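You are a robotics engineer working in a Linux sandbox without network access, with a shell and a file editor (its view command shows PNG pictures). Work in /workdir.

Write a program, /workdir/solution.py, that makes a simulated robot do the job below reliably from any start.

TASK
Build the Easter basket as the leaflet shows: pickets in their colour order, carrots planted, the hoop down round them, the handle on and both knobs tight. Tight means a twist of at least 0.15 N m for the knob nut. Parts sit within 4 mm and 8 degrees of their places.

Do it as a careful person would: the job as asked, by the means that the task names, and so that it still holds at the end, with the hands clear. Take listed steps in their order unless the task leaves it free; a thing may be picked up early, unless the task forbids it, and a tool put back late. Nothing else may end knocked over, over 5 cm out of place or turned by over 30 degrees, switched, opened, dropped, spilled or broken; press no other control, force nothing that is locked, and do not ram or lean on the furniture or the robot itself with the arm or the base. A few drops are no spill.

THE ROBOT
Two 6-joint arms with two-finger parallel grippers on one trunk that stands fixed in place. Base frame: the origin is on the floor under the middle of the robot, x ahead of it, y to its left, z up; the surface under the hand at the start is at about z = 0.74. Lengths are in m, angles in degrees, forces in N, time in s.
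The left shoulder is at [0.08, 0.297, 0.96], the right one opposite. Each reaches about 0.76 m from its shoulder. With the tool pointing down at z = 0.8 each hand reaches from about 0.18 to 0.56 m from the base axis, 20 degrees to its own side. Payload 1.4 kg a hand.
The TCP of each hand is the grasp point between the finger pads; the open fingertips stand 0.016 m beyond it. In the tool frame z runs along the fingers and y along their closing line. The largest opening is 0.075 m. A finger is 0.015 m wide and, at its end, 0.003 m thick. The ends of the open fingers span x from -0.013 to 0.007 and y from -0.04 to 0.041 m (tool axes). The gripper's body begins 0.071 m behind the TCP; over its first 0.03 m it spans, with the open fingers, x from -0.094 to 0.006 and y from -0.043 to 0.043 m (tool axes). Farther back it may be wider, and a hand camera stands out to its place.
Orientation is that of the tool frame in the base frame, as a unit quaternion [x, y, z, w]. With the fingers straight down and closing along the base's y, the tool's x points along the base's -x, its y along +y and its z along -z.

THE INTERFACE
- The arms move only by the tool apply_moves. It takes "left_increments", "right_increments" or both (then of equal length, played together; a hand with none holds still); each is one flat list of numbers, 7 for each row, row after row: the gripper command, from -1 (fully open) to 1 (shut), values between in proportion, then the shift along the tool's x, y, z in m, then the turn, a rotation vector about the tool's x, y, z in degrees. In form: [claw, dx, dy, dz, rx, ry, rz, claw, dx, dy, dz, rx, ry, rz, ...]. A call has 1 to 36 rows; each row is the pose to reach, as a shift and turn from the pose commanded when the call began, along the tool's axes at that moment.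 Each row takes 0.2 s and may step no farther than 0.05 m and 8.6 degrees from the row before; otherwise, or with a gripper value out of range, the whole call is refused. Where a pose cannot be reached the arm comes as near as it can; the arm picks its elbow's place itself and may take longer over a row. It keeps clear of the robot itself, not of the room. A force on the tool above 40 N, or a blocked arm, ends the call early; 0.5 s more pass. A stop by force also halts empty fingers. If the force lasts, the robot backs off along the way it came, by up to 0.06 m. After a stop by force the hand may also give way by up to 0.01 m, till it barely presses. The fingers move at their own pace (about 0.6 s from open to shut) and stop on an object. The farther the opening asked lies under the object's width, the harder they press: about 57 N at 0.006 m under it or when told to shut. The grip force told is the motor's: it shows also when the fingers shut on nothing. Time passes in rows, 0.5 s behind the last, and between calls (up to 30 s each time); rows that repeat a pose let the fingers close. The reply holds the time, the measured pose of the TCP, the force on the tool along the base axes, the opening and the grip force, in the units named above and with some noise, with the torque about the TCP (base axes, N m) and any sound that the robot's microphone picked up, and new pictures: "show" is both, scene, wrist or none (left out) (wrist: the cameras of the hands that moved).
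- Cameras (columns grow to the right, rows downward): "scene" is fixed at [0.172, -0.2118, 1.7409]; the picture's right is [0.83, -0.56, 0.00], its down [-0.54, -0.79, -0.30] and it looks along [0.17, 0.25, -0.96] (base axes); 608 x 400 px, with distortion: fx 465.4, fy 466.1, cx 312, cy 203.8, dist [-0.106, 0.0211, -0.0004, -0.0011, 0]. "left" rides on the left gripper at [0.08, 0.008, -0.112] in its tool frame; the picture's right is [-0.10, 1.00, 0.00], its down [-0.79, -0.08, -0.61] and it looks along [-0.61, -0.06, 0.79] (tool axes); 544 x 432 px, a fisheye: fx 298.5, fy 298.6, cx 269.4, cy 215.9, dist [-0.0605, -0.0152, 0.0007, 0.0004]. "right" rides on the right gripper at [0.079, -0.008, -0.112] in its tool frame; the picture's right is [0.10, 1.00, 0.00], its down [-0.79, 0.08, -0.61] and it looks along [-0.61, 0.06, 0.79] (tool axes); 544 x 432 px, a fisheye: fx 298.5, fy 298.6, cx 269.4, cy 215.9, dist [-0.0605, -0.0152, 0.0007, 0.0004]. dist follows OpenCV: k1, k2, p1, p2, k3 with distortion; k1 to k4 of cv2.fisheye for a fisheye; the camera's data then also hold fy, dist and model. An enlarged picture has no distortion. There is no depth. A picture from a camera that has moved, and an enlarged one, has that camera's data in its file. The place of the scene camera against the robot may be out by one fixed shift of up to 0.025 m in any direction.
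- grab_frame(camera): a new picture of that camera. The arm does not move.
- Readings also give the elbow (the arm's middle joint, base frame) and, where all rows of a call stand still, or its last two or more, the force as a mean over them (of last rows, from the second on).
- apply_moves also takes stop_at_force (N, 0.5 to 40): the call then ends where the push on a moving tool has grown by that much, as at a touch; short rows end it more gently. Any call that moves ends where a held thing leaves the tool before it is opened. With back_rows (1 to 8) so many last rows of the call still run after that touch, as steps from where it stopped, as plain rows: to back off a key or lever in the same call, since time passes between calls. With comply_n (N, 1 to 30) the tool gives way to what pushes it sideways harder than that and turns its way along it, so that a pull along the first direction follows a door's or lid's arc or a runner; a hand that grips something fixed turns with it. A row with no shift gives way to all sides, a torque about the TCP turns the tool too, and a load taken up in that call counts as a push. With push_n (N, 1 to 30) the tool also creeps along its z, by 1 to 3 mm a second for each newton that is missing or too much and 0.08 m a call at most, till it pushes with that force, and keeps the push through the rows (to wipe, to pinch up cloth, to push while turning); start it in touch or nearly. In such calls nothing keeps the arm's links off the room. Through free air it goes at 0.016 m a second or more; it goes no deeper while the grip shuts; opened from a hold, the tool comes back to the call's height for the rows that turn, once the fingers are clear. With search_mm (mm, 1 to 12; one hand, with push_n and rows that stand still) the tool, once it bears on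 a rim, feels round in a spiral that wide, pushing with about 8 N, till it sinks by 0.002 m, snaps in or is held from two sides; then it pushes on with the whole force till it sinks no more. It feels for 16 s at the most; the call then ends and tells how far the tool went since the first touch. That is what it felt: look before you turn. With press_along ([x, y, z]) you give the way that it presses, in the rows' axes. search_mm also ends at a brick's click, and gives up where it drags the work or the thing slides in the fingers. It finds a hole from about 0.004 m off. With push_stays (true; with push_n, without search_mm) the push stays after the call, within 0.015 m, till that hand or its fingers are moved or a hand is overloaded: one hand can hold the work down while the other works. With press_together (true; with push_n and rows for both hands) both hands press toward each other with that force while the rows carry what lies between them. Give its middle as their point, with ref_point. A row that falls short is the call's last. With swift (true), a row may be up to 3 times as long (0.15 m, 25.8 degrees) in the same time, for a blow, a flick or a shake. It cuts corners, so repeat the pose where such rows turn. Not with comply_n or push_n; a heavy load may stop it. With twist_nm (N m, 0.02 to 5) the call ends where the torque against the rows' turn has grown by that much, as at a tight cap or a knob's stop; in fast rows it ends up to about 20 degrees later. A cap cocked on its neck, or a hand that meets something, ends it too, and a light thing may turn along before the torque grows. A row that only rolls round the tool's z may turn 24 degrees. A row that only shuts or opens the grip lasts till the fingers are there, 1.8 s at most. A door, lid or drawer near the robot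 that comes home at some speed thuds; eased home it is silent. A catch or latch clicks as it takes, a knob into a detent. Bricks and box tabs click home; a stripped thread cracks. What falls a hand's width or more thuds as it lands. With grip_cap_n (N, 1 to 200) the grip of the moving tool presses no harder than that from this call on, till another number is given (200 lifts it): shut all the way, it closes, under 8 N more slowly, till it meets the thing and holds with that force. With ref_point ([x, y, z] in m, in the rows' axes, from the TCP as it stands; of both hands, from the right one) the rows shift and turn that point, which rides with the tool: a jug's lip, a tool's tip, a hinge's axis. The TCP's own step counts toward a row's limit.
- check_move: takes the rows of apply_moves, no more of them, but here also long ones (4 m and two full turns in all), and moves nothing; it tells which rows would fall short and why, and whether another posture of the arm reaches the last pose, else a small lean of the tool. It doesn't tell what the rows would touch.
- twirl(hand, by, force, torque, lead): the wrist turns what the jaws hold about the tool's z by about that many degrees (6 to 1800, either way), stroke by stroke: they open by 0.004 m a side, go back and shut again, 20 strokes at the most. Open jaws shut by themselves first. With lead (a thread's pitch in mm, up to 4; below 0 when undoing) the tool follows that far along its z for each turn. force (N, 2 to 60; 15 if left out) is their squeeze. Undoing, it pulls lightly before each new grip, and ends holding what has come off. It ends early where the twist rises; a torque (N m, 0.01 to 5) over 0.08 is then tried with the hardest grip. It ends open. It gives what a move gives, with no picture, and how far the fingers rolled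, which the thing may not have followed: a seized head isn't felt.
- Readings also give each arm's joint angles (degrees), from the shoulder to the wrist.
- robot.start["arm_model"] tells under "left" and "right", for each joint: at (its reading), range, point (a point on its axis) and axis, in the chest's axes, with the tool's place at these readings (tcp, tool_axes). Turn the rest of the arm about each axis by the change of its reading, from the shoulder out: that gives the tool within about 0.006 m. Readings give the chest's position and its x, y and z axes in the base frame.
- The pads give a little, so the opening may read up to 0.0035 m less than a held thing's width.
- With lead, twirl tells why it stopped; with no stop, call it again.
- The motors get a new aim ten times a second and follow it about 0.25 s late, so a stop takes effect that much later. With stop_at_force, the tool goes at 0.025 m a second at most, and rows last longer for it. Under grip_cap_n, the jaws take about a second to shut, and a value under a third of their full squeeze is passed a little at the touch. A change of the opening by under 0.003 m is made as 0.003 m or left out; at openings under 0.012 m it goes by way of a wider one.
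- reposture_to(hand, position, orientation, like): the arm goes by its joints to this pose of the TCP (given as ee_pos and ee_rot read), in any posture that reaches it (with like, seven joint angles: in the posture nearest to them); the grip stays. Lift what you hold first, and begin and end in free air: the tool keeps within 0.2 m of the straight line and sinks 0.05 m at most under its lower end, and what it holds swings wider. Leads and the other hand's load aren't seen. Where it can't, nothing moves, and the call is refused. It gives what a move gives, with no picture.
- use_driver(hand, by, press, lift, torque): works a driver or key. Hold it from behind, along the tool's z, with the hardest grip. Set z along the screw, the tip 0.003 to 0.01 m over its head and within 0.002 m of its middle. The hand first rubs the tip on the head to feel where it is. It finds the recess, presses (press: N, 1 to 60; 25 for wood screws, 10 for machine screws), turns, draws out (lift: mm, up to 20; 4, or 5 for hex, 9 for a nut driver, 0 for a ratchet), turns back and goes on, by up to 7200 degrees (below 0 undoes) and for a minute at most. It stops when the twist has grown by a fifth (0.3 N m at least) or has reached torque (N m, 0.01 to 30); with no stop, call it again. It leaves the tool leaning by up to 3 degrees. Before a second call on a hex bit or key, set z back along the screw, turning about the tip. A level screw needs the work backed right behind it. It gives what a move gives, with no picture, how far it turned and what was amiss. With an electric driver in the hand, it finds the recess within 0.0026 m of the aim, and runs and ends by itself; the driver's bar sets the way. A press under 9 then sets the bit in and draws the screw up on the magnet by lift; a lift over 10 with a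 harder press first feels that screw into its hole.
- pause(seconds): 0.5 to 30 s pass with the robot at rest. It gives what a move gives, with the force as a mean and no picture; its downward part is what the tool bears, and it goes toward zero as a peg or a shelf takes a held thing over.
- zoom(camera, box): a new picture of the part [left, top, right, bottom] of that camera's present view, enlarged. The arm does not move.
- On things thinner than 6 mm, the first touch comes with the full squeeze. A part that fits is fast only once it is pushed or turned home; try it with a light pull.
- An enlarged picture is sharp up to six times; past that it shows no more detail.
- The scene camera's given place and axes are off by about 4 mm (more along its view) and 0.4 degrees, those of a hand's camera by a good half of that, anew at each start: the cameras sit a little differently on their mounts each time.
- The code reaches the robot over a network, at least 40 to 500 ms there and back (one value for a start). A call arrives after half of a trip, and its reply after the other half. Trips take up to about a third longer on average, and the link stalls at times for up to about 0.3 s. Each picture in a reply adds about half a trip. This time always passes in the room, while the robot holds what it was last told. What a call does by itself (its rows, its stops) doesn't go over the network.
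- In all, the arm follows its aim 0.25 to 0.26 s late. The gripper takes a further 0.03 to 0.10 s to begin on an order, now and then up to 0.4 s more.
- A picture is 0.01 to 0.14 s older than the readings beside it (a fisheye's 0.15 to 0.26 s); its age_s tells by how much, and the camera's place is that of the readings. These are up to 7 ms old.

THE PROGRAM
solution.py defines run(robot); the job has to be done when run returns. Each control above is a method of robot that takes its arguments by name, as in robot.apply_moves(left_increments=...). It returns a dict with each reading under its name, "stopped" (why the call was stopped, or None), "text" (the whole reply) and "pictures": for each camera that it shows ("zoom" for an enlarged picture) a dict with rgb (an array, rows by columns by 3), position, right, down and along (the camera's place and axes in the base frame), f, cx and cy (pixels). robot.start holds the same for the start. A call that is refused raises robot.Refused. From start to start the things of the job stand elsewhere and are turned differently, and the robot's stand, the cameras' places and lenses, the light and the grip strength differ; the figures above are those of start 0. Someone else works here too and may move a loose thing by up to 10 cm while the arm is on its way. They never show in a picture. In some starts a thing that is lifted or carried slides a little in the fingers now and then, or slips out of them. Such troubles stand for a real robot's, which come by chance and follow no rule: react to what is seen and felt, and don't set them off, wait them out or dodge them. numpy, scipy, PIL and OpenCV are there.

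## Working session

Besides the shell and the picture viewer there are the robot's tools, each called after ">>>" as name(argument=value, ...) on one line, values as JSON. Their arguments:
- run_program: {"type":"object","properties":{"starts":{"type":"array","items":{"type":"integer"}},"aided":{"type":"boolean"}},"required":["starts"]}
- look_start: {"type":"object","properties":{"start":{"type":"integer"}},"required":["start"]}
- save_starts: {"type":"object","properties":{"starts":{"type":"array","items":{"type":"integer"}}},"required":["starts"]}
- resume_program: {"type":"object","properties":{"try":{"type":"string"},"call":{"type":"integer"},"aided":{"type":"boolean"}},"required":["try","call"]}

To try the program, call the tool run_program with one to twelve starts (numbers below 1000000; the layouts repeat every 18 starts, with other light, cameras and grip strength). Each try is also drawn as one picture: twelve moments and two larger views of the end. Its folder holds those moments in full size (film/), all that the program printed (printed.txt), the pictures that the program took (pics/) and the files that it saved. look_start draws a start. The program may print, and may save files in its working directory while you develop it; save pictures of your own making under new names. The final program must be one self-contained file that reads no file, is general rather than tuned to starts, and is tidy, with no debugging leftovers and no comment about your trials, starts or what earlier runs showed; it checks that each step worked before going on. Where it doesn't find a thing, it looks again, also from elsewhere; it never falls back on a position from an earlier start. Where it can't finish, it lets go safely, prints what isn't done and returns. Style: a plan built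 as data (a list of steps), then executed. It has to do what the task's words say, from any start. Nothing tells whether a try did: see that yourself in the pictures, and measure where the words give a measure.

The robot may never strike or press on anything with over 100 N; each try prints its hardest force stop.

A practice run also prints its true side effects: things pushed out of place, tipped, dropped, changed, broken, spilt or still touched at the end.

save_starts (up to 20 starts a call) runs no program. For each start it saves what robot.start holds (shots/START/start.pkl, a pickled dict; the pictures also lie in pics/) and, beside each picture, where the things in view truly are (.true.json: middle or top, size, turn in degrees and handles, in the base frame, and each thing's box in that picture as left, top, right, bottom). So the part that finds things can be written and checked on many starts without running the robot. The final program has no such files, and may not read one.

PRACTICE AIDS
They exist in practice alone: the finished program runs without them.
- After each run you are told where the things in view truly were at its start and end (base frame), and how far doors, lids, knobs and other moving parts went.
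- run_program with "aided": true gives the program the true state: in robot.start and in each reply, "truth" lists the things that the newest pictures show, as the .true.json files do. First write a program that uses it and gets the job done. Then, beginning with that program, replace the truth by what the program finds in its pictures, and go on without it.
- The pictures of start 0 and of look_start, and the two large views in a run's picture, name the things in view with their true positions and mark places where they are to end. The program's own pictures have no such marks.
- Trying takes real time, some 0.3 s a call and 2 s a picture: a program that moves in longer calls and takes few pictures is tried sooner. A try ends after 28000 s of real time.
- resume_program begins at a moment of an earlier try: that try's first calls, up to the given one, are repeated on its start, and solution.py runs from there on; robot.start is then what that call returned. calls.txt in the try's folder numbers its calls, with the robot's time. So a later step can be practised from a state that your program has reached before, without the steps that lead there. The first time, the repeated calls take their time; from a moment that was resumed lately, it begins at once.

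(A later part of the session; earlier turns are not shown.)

```bash
cd /workdir && wc -l src/*.py && cat src/j_hands.py
```

```text
   221 src/a_geometry.py
   194 src/b_parts.py
   407 src/c_sight.py
    54 src/d_arm.py
   227 src/e_belief.py
   244 src/f_hand.py
   205 src/g_cell.py
   185 src/h_plan.py
   228 src/i_job.py
   315 src/j_hands.py
   287 src/k_build.py
    11 src/z_main.py
  2578 total


LIGHT_PRESS, FIRM_PRESS = 10.0, 22.0
SWAY = doubt(0, (3, 0, 0))
TIGHT_TWIST, JOINT_DRAG, TWIST_PER_DEGREE = 0.15, 0.1, 0.01
TIGHT_READING = 1.35 * TIGHT_TWIST + JOINT_DRAG


class Handler(Finder):
    """Takes things and puts them into their seats."""

    def approach(self, hand, thing, grasp, variant, upright=False):
        """Bring the open fingers round a thing, looking on the way; they lean as it does, or else as its seat does."""
        def tool(back):
            return (thing.upright(grasp.at[2, 3]) if upright else thing.pose()) @ variant @ grasp.at @ at_mm(z=-back)

        self.partner(hand).park()
        hand.travel(tool(grasp.approach), grasp.open)
        self.look(hand, thing.parent, thing)
        if np.linalg.norm(gap(tool(0), hand.pose())[:2]) > 3 * MM:
            hand.glide(tool(grasp.approach), free=True)
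            self.look(hand, thing.parent, thing)
        hand.glide(tool(18), 4 * MM, free=True)
        self.look_closely(hand, thing.parent, thing)
        if thing.askew and hand.room(hand.body(), tool(0), self.cell.hindrances(thing), floor=TABLE - 3 * MM) < 0:
            raise Trouble(f"the {thing.name} lies otherwise than it seemed")
        hand.glide(tool(0), 4 * MM)

    def look_closely(self, hand, host, thing):
        self.look(hand, host, thing, marks=thing.corners() if thing.shape.size < SMALL else None)

    def pinch(self, hand, thing, grasp, variant):
        """Shut the fingers on a thing."""
        self.look_closely(hand, thing.parent, thing)
        tool = thing.pose() @ variant @ grasp.at
        if np.linalg.norm(gap(tool, hand.pose())[:3] * (1, 1, 0.6)) > 1.2 * MM:
            hand.glide(tool, 2 * MM)
        hand.grip(grasp.shut)
        if not hand.holds(grasp):
            raise Trouble(f"the fingers missed the {thing.name}")

    def take(self, hand, thing, grasp, variant):
        try:
            self.approach(hand, thing, grasp, variant)
            self.pinch(hand, thing, grasp, variant)
        except Trouble:
            grasp.cost += 0.7 * thing.found
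            self.withdraw(hand, grasp)
            raise
        self.hold(hand, thing, grasp, variant)

    def hold(self, hand, thing, grasp, variant):
        """The fingers have closed and centred the thing between them; lift it clear."""
        depth, host, seat = thing.depth(), thing.parent, thing.seat
        off = gap(variant @ grasp.at, inverse(thing.pose()) @ hand.pose()) * (1, 0, 1, 0, 1, 0) * (not grasp.rough)
        at = inverse(nudged(grasp.at if thing.kind.round else variant @ grasp.at, off))
        thing.put(hand, at, doubt_at(at, (1, 0.2, 1 + grasp.rough), grasp.wobble))
        hand.grasp, hand.failures, thing.fallen = grasp, 0, False
        if seat:
            self.jostle(host)
            if seat.miss(thing).lean > 1.2 and not thing.kind.round:
                hand.glide(seat.righted(thing) @ inverse(thing.at), 2 * MM)
        start = hand.pose()
        clear, extra = at_mm(z=depth + 14) @ start, 0.0
        for _ in range(3):
            hand.glide(shift(z=extra) @ clear, 3 * MM)
            missing = clear[2, 3] - hand.pose()[2, 3]
            if missing < 7 * MM:
                break
            extra += missing
        if seat and self.cell.seems_lifted(self.wide_view(hand), seat, clear[2, 3] - start[2, 3]):
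            hand.glide(start, 3 * MM)
            self.settle(thing, seat)
            self.jostle(host, 5)
            self.let_go(hand, grasp)
            raise Trouble(f"the {thing.name} sticks in the {host.name}")
        self.look_closely(hand, host, thing)

    def feel_for(self, hand, thing):
        """A thing is still in the fingers, but not as it was: measure it there anew."""
        self.rise(hand)
        view, before = self.wide_view(hand), thing.at
        for wider in (4, 16):
            thing.put(hand, before, thing.unrest() * wider + doubt(1, 2))
            if self.cell.measure(view, thing):
                break
        else:
            thing.put(hand, before, thing.unrest())
        thing.found = True

    @staticmethod
    def jostle(thing, millimetres=0.7):
        """A touch may have shifted what the thing stands on."""
        while thing.parent:
            thing = thing.parent
        thing.loosen(doubt_at(pose(thing.at[:3, :3]), (millimetres, millimetres, 0), (0, 0, 0.6 * millimetres)))

    def let_go(self, hand, grasp):
        """Open, first just enough for a soft thing to come to rest, and draw the fingers back the way they came."""
        hand.ease()
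        if hand.opening < grasp.slack:
            hand.grip(grasp.slack)
        hand.grip(grasp.open)
        hand.glide(hand.raised(hand.pose() @ at_mm(z=-grasp.approach), 0), 5 * MM)

    def withdraw(self, hand, grasp):
        """Let go, if the fingers are round anything at all."""
        if hand.room(hand.body(), hand.pose(), self.cell.cloud(hand)) < 12 * MM or hand.opening < grasp.open:
            self.let_go(hand, grasp)

    def lower(self, hand, thing, seat, variant):
        """Bring a held thing over its seat and down past every edge on the way."""
        def tool(height, aim=(0, 0, 0)):
            return at_mm(z=height) @ seat.pose() @ at_mm(*aim[:2]) @ about("z", aim[2]) @ variant @ inverse(thing.at)

        def marks(level):
            around = block((-25, 25), (-25, 25), (-12 - 70 * seat.over_post, 25))
            return carry(at_mm(z=level) @ seat.pose(), (seat.marks[:, None] + around).reshape(-1, 3) * MM)

        def watch(level):
            for onlooker in filter(None, (witness, hand)):
                self.look(onlooker, seat.host, thing, marks=marks(level))

        hand.travel(tool(seat.hover))
        self.look(hand, seat.host, thing)
        witness = seat.host and self.call_witness(hand, carry(at_mm(z=seat.levels[-1]) @ seat.pose(), seat.marks * MM),
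                                                  carry(tool(0), hand_shape(round(hand.width)).skin))
        for level in seat.levels:
            blocked, drift = [], np.zeros(3)
            while len(blocked) < 21:
                aim, anew = seat.next_aim(blocked), len(blocked) % 3 == 0 or len(blocked) == 1
                hand.glide(tool(level + (13 if anew else 8), aim - drift), 3 * MM)
                if anew:
                    watch(level)
                hand.glide(tool(level - 8, aim - drift), 4 * MM)
                self.jostle(seat.host)
                if seat.spin:
                    watch(level)
                miss = seat.miss(thing)
                if miss.height < max(level - 3.5, seat.release + 1.5):
                    break
                blocked.append(np.array([miss.x, miss.y, miss.turn]))
                drift += np.clip(blocked[-1] - aim, -1, 1) * (0.4, 0.4, 0.4 * (len(seat.marks) > 1))
                thing.loosen(thing.unrest() / 100)
            else:
                hand.glide(tool(seat.hover), 3 * MM)
                raise Trouble(f"the {thing.name} does not go down")
        for push in (3, 4, 6):
            if not seat.spin:
                hand.glide(tool(seat.release - push * (seat.release == 0)), 2 * MM)
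            if seat.miss(thing).height < seat.release + max(seat.leeway, push):
                return
            thing.loosen(thing.unrest() / 10)
            watch(seat.release)
        hand.glide(tool(seat.hover), 3 * MM)
        raise Trouble(f"the {thing.name} stops short of its seat")

    def place(self, hand, thing, seat, variant):
        self.lower(hand, thing, seat, variant)
        if seat.host:
            self.settle(thing, seat, variant)
        else:
            miss = seat.at @ variant @ inverse(thing.pose())
            at = spun(seat.at @ variant, seat.at[:3, 3], yaw_of(miss))
            at[:2, 3] = thing.pose()[:2, 3]
            thing.put(None, at, doubt_at(pose(at[:3, :3]), (5, 5, 0.2), (0.05, 0.05, 3)))
        self.let_go(hand, hand.grasp)
        self.look(hand, seat.host, thing)
        if seat.host and not seat.has(thing):
            raise Lost(thing)

    def screw_on(self, hand, nut, seat, variant):
        """Set a nut on its stud and give it a first turn."""
        self.lower(hand, nut, seat, variant)
        self.settle(nut, seat, at_mm(z=seat.release))
        try:
            self.partner(hand).park()
            self.stroke(hand, nut, seat.spin)
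        finally:
            self.let_go(hand, hand.grasp)

    def stroke(self, hand, nut, degrees):
        """Turn a gripped nut, pressing down so that the basket stays put. Returns the turn made and the twist felt."""
        start, done, twist = hand.pose(), 0.0, 0.0
        axis = carry(start, carry(inverse(start), nut.middle()) * (1, 0, 1))
        while done < degrees and twist < TIGHT_READING:
            free = (nut.seat.miss(nut).height - 1.5) / PITCH * 360
            step = min(degrees - done, max(free, np.clip((TIGHT_READING - twist) / TWIST_PER_DEGREE, 4, 20)))
            angles = np.r_[np.linspace(done, done + step, int(step / 7) + 2)[1:], [done + step] * 2]
            hand.sweep([spun(start, axis, a) for a in angles], press=LIGHT_PRESS if free >= step else FIRM_PRESS)
            done, twist = done + step, hand.moment[2]
            nut.at = nut.at @ at_mm(z=-step / 360 * PITCH)
        nut.loosen(doubt((0, 0, 0.15), 0))
        self.jostle(nut, 2.5)
        return done, twist

    def tighten(self, nut, seat):
        """Screw a nut down stroke by stroke, till it resists with the twist that is asked for."""
        ways = [(*plan_touch(self.cell, nut, nut.kind.grasps, spin), spin) for spin in (165, 135, 105, 75, 45)]
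        _, hand, grasp, variant, spin = min(ways, key=lambda way: way[0] + 700 / way[-1])
        if not hand:
            raise Trouble("no way to turn the knob nut")
        try:
            self.approach(hand, nut, grasp, variant)
            for _ in range(int(9 * 360 / spin)):
                self.pinch(hand, nut, grasp, variant)
                done, twist = self.stroke(hand, nut, spin)
                if twist >= TIGHT_READING:
                    return
                hand.ease()
                hand.grip(grasp.open)
                self.look_closely(hand, seat.host, nut)
                hand.sweep([nut.pose() @ about("z", -a) @ variant @ grasp.at for a in np.r_[np.arange(done - 15, 0, -15), 0, 0]], swift=True)
            raise Trouble("the knob nut does not get tight")
        finally:
            self.withdraw(hand, grasp)

    def overhang(self, picket):
        """How far (mm) the tip of a planted picket may lie outward of upright."""
        place, spread = self.cell.belief.expect(self.base, picket)
        tip = at_mm(z=PICKET_LENGTH)
        sideways = seen_from(tip)[1]
        return (abs((place @ tip)[1, 3]) + 2 * np.sqrt(sideways @ spread @ sideways)) / MM - ROW_Y

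    def straighten(self, thing):
        """Set a planted thing upright: a carrot by a light pinch, a picket by a push with the outer one of the open fingers."""
        seat, soft = thing.seat, thing in self.carrots
        _, hand, grasp, variant = plan_touch(self.cell, thing, CARROT_TOP_GRASPS if soft else [g for g in thing.kind.grasps if not g.rough])
        if hand:
            inward = at_mm(y=-np.sign(seat.at[1, 3]) * ((grasp.open - grasp.width) / 2 + 0.5))
            try:
                self.approach(hand, thing, grasp, variant, upright=True)
                for _ in range(1 + soft):
                    with contextlib.suppress(Stopped):
                        if soft:
                            hand.grip(grasp.shut)
                        hand.glide(seat.pose() @ inward @ variant @ grasp.at, 1.5 * MM)
            finally:
                self.withdraw(hand, grasp)
            self.settle(thing, seat)
            thing.loosen(SWAY)
            self.look_closely(hand, seat.host, thing)

    def stand_up(self, carrot, seat):
        """Straighten a carrot that has tipped in its hole; returns whether it had."""
        tipped = seat.miss(carrot).lean > 3.5 or not seat.has(carrot)
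        if tipped:
            self.straighten(carrot)
        return tipped

    def swing_out(self, handle):
        """Hook the foot of the handle that is nearer to the robot, and swing it outward. Returns whether there was room."""
        now, room = handle.pose(), table_room(self.cell, handle)
        end, side = np.where(now[0, :2] > 0, -1, 1)
        for angle in (24, 18, 12):
            goal = Seat(None, spun(now, carry(now, (-end * POST_X * MM, 0, 0)), end * side * angle), lift=0)
            leading = carry(goal.at, np.linspace((0, -side * 9, 0), (end * 92, -side * 9, 0), 8) * MM)
            moves = room[cell_of(leading)].min() > 6 * MM and plan_moves(self.cell, handle, goal, hooks=handle_hooks(end, side))[1]
            if moves:
                _, hand, hook, variant = moves[0]
                try:
                    self.approach(hand, handle, hook, variant)
                    hand.glide(goal.at @ hook.at @ at_mm(z=3), 4 * MM)
                    handle.put(None, goal.at, 2 * handle.unrest())
                finally:
                    self.withdraw(hand, hook)
                self.look(hand, handle)
                return True
        return False

    def stops(self, thing, goal, margin=18 * MM, count=60):
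        """Where the thing might be put down on its way, to be taken anew."""
        seats = [seat for seat in self.free_seats(thing) if seat is not goal and seat is not thing.seat]
        room, rng = table_room(self.cell, thing), np.random.default_rng(0)
        for rest in thing.kind.rests[thing in self.pickets + self.carrots:]:
            poses, left = resting_places(room, thing.kind, rest, 5, range(0, 360, 30))
            seats += [Seat(None, at) for at in rng.permutation(poses[left > margin])[:count]]
        return seats

    def spare_place(self, thing):
        """Where a thing can be put aside: in its rack, or else nearby on the table, and clear of what has fallen."""
        def drawback(seat):
            fallen = [t for t in self.cell.things if t.fallen and t is not thing]
            apart = [np.linalg.norm((seat.pose()[:3, 3] - t.middle())[:2]) for t in [thing] + fallen]
            return apart[0] - bool(seat.host) + 2 * (seat in self.goals) + 40 * max(0.1 - min(apart[1:], default=1), 0)

        for margin, count in ((18 * MM, 60), (6 * MM, 300)):
            for seat in sorted(self.stops(thing, None, margin, count), key=drawback):
                if plan_moves(self.cell, thing, seat)[1]:
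                    return seat
        raise Trouble(f"no room for the {thing.name}")

    def moves_for(self, thing, goal):
        cost, moves = plan_moves(self.cell, thing, goal)
        if cost < 12 + 2 * (thing.parent in self.hands) or moves and thing is self.base:
            return cost, moves
        return plan_moves(self.cell, thing, goal, self.stops(thing, goal))

    def bring(self, thing, goal, finish):
        """Take the thing and carry it to its goal, by way of stops if need be; `finish` puts it there."""
        for _ in range(8):
            moves = self.moves_for(thing, goal)[1]
            if not moves:
                raise Trouble(f"no way to bring the {thing.name}")
            seat, hand, grasp, variant = moves[thing.parent in self.hands]
            if thing.parent is not hand:
                self.take(hand, thing, grasp, variant)
            elif seat is goal:
                hand.failures += 1
                return finish(hand, thing, seat, variant)
            else:
                seat.failures += 1
                self.place(hand, thing, seat, variant)
                seat.failures -= 1
        raise Trouble(f"the {thing.name} does not get to its place")
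```

```bash
cd /workdir && cat src/f_hand.py
```

```text
# ---------------------------------------------------------------- moving

class Trouble(Exception):
    """A step did not go as meant; it may be tried again."""


class Stopped(Trouble):
    """The robot ended a move early."""


class Cornered(Stopped):
    """The arm has come up against the robot's own body."""


def told_pose(reply, hand):
    return pose(Rotation.from_quat(reply[hand + "_ee_rot"]).as_matrix(), reply[hand + "_ee_pos"])


class Hand(Arm):
    """An arm with its gripper, led so that the friction of its joints is made up for."""

    FRICTION = np.array([0.25, 0.33, 0.48, 0.55, 0.49, 0.39])
    FRICTION_PER_LOAD = np.array([0, 0.06, 0, 0, 0, 0])
    STIFFNESS = np.array([80, 80, 80, 10, 10, 10]) * DEG

    def __init__(self, cell, name, reply):
        super().__init__(cell.belief, name, joints_for(name, told_pose(reply, name)))
        self.cell, self.aim, self.opening = cell, told_pose(reply, name), 75.0
        self.lead = np.array([-self.FRICTION, self.FRICTION]) + (0, -0.05, -0.15, 0, 0, 0)
        self.side = 1 if name == "left" else -1
        self.grasp, self.failures, self.press = None, 0, 0.0
        self.read(reply)

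    def read(self, reply):
        self.moved_to(joints_for(self.name, told_pose(reply, self.name)))
        self.width, self.squeeze = reply[self.name + "_width"] / MM, reply[self.name + "_grip_force"]
        self.force, self.moment = np.array(reply[self.name + "_force"]), np.array(reply[self.name + "_moment"])

    def held(self):
        return next((t for t in self.cell.things if t.parent is self), None)

    def holds(self, grasp):
        return grasp.holding[0] < self.width < grasp.holding[1] and self.squeeze > 4

    def body(self, opening=None):
        parts = [(hand_shape(round(self.width if opening is None else opening)), np.eye(4))]
        return Body(parts + [(t.shape, inverse(self.pose()) @ t.pose()) for t in self.cell.riders(self)])

    def skin(self):
        """Points on the hand and round the forearm."""
        elbow, wrist = (frame[:3, 3] for frame in links(self.name, self.q)[2:4])
        forearm = np.linspace(elbow, wrist, 8)[:, None] + block((-1, 1), (-1, 1), (-1, 1)) * 25 * MM
        return np.vstack([carry(self.pose(), hand_shape(round(self.width)).skin), *forearm])

    def slack(self, tools):
        """Degrees left to the nearest joint limit at these true poses."""
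        offset, footing = self.error.reshape(-1, 6)[[0, 4]] * self.spread[[0, 4]]
        return slack_of(joints_for(self.name, shift(*-footing[:3]) @ tools) - offset)

    def room(self, body, tool, cloud, enough=30 * MM, floor=TABLE):
        """How far the hand at that pose, and the end of its forearm, stay from the cloud and the table.

        The robot guards its trunk by the motors' readings, so the pose that these would tell must be clear of it, too.
        """
        frames = links(self.name, joints_for(self.name, tool))
        forearm = np.linspace(frames[3][:3, 3], frames[2][:3, 3], 6)[:3]
        near = cloud[cloud[:, 2] > forearm[:, 2].min() - 40 * MM - enough]
        apart = np.linalg.norm(near[:, None] - forearm, axis=-1).min(initial=1.0)
        rooms = [body.clearance(tool, cloud, enough, floor), apart - 40 * MM]
        if tool[0, 3] < 0.33:
            rooms.append(body.clearance(tool_at(self.name, self.reading_for(tool)), self.cell.trunk.shape.skin, enough, -1))
        return min(rooms)

    def burden(self):
        """Where in tool axes the weight of what is held acts, and that weight."""
        solids = [(solid.weight, carry(inverse(self.pose()) @ t.pose(), solid.middle))
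                  for t in self.cell.riders(self) for solid in t.shape.solids]
        total = sum(weight for weight, _ in solids)
        return sum((weight / total * at for weight, at in solids), np.zeros(3)), total

    def aims(self, path):
        """The commands that bring the joints through these readings, and the way each joint goes last."""
        self.load = middle, weight = self.burden()
        rest, way, aims = self.q.copy(), np.zeros(6), []
        for q in path:
            moves = abs(q - rest) > 0.025
            way, rest = np.where(moves, np.sign(q - rest), way), np.where(moves, q, rest)
            load = np.r_[0, 0, weight - self.press, np.cross(tool_at(self.name, q)[:3, :3] @ middle, (0, 0, weight))]
            strain = levers(self.name, q) @ load / self.STIFFNESS
            friction = (self.lead[1] - self.lead[0]) / 2 + self.FRICTION_PER_LOAD * abs(self.weight_on_joints(q))
            aim = rest + strain + self.lead.mean(0) + way * friction
            aims.append(tool_at(self.name, np.clip(aim, JOINT_LOW - 2, JOINT_HIGH + 2)))
        return aims, way

    def send(self, aims, opening=None, **options):
        """Command these poses, one row each."""
        todo, self.opening = list(aims), self.opening if opening is None else opening
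        longest = np.array([0.048, 8.3 * DEG]) * (3 if options.get("swift") else 1)
        while todo:
            rows, last = [], np.zeros(6)
            while todo and len(rows) < 36 * 7 and np.linalg.norm(last[3:]) < 179 * DEG - longest[1]:
                step = gap(self.aim, todo[0])
                size = max(*np.linalg.norm((step - last).reshape(2, 3), axis=1) / longest, 1)
                last = last + (step - last) / size
                todo = todo if size > 1 else todo[1:]
                rows += [1 - self.opening / 37.5, *last[:3], *last[3:] / DEG]
            reply = self.cell.call("apply_moves", **{self.name + "_increments": [float(v) for v in rows]}, **options)
            self.aim = nudged(self.aim, last)
            behind = np.linalg.norm(gap(self.aim, tool_at(self.name, self.q)).reshape(2, 3), axis=1)
            if reply["stopped"] or "short" in reply["text"] or (behind / (1 + self.press / 12) > (70 * MM, 15 * DEG)).any():
                self.aim = tool_at(self.name, self.q)
                if "commanded pose is now" not in reply["text"]:
                    self.begin_anew()
                reason = Cornered if "robot's body" in reply["text"] else Stopped
                raise reason(f"the {self.name} arm stopped: {reply['stopped'] or 'it fell short'}")

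    def begin_anew(self):
        """Make the present pose the commanded one."""
        turned = Rotation.from_matrix(self.aim[:3, :3]).as_quat()
        self.cell.call("reposture_to", hand=self.name, position=self.aim[:3, 3].tolist(), orientation=turned.tolist())

    def sidestep(self):
        """Get a little away from the robot's own body, to the side that has the most room."""
        body, cloud = self.body(), self.cell.cloud(self)
        steps = [shift(*unit(np.array(way)) * 10 * MM) for way in itertools.product((0, 1), (-1, 0, 1), (0, 1)) if any(way)]
        for step in sorted(steps, key=lambda step: -self.room(body, step @ self.pose(), cloud)):
            with contextlib.suppress(Cornered):
                return self.send([step @ self.aim])

    def follow(self, path, opening=None, free=False, press=0.0, **options):
        """Go through these joint readings, pressing down with a force; in free air, learn from what is missing at the end."""
        if slack_of(np.array(path)).min() < min(-2, slack_of(self.q) - 0.5):
            raise Trouble("out of reach")
        self.press = press
        (aims, way), moved = self.aims(path), abs(path[-1] - self.q) > 0.5
        try:
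            self.send(aims, opening, **options)
        except Cornered:
            self.sidestep()
            raise
        if abs(path[-1] - self.q).max() > 8:
            self.ease()
            raise Stopped(f"the {self.name} arm is held back")
        if free:
            self.lead += np.clip(path[-1] - self.q, -0.4, 0.4) * moved * np.where([way < 0, way > 0], 0.3, 0.1)

    def line(self, target, stride):
        """Joint readings along a straight line to a true pose, that far apart."""
        start = self.pose()
        step = gap(start, target)
        n = int(max(np.linalg.norm(step[:3]), np.linalg.norm(step[3:]) * 0.15) / stride) + 1
        play = np.clip(self.play + (self.reading_for(target, self.play) - self.q) / 0.15, -1, 1)
        return [self.reading_for(blend(start, target, k / n), play) for k in range(1, n + 1)]

    def sweep(self, tools, **options):
        """Go through these true poses, one to a row."""
        path, play = [self.q], self.play
        for tool in tools:
            play = np.clip(play + (self.reading_for(tool, play) - path[-1]) / 0.15, -1, 1)
            path.append(self.reading_for(tool, play))
        self.follow(path[1:], **options)

    def glide(self, target, stride=6 * MM, free=False, **options):
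        self.follow(self.line(target, stride), free=free, **options)

    def grip(self, opening, **options):
        self.send([self.aim], opening, **options)

    def ease(self):
        """Stop pressing on whatever is touched."""
        self.follow([self.q])

    def raised(self, tool, height):
        """That much higher, with the fingers swung outward or inward as far as the reach asks."""
        out = unit((tool[:3, 3] - SHOULDER_AT[self.name]) * (1, 1, 0))
        tools = np.array([pose(turn(np.cross(out, (0, 0, a * DEG))) @ tool[:3, :3], tool[:3, 3] + (0, 0, height))
                          for a in sorted(range(-30, 70, 2), key=abs)])
        slack = self.slack(tools)
        return tools[np.argmax(slack >= min(3, slack.max()))]

    def detours(self, target):
        """Lists of poses by which the hand might get to the target, the plainest first."""
        start, rng = self.pose(), np.random.default_rng(0)
        ends = sorted((start[2, 3], target[2, 3]))
        yield [target]
        for top in (ends[0] + 0.03, ends[0] + 0.06, *(ends[1] + np.array([0.02, 0.04, 0.07, 0.1, 0.13, 0.16, 0.2]))):
            up, down = ([self.raised(end, h) for h in np.linspace(0, top - end[2, 3], int((top - end[2, 3]) / 0.03) + 2)[1:]]
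                        if top > end[2, 3] else [] for end in (start, target))
            yield up + down[::-1] + [target]
        for _ in range(150):
            up, down = ([self.raised(shift(*aside * part) @ end, rise * part) for part in (0.3, 1)]
                        for end, aside, rise in zip((start, target), rng.normal(size=(2, 2)) * 0.04, rng.uniform(0.03, 0.2, 2)))
            yield up + down[::-1] + [target]

    def level_ways(self, target):
        """The detours that keep the held thing upright, in steps so short that it stays so between them."""
        for vias in self.detours(target):
            if all(lean_of(via @ self.held().at) < 2.5 for via in vias):
                yield [blend(a, b, k / 12) for a, b in zip([self.pose()] + vias, vias) for k in range(1, 13)]

    def route(self, target, opening=None):
        """Joint readings, one to a row, of a way to the target that keeps clear of everything; slow for the laden base."""
        body, cloud, laden = self.body(max(self.width, opening or 0)), self.cell.cloud(self), len(self.cell.riders(self)) > 1
        ends = [(end[:3, 3], self.room(body, end, cloud)) for end in (self.pose(), target)]
        swing = max(0.12, np.linalg.norm(body.corners[body.corners[:, 2] > -0.05], axis=1).max())

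        def rows(widening, vias):
            path, here = [], self.q
            for via in vias:
                there, part = self.reading_for(via), 0.0
                if slack_of(there) < -1.5:
                    return None
                sweep = np.linalg.norm(gap(tool_at(self.name, here), tool_at(self.name, there)).reshape(2, 3), axis=1) @ (1, swing)
                while part < 1:
                    tool = self.truly(here + (there - here) * part, self.play)
                    room = self.room(body, tool, cloud, 50 * MM)
                    if room < min(14 * MM, *(min(0.7 * c, c) - MM + widening * np.linalg.norm(tool[:3, 3] - p) for p, c in ends)):
                        return None
                    stride = 5 * MM if laden else max(0.8 * room, 6 * MM)
                    part = min(1, part + min(stride / (sweep + 1e-6), 7 / (abs(there - here).max() + 1e-6)))
                    path.append(here + (there - here) * part)
                here = there
            return path

        ways = (rows(widening, vias) for widening in (0.15, 0.07, 0.02) for vias in self.detours(target))
        if laden:
            ways = itertools.chain((rows(0.07, vias) for vias in self.level_ways(target)), ways)
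        path = next(filter(None, ways), None)
        if path is None:
            raise Trouble("no free way")
        return path

    def travel(self, target, opening=None):
        if opening is not None and opening < self.width - 20:
            self.grip(opening)
        path = self.route(target, opening)
        self.follow(path + path[-1:], opening, free=True)

    def park(self):
        rest = shift(0.25, 0.45 * self.side, 1.0) @ grasp_frame(30 * self.side)
        if np.linalg.norm(gap(self.pose(), rest)[:3]) > 0.05:
            self.travel(rest)
```

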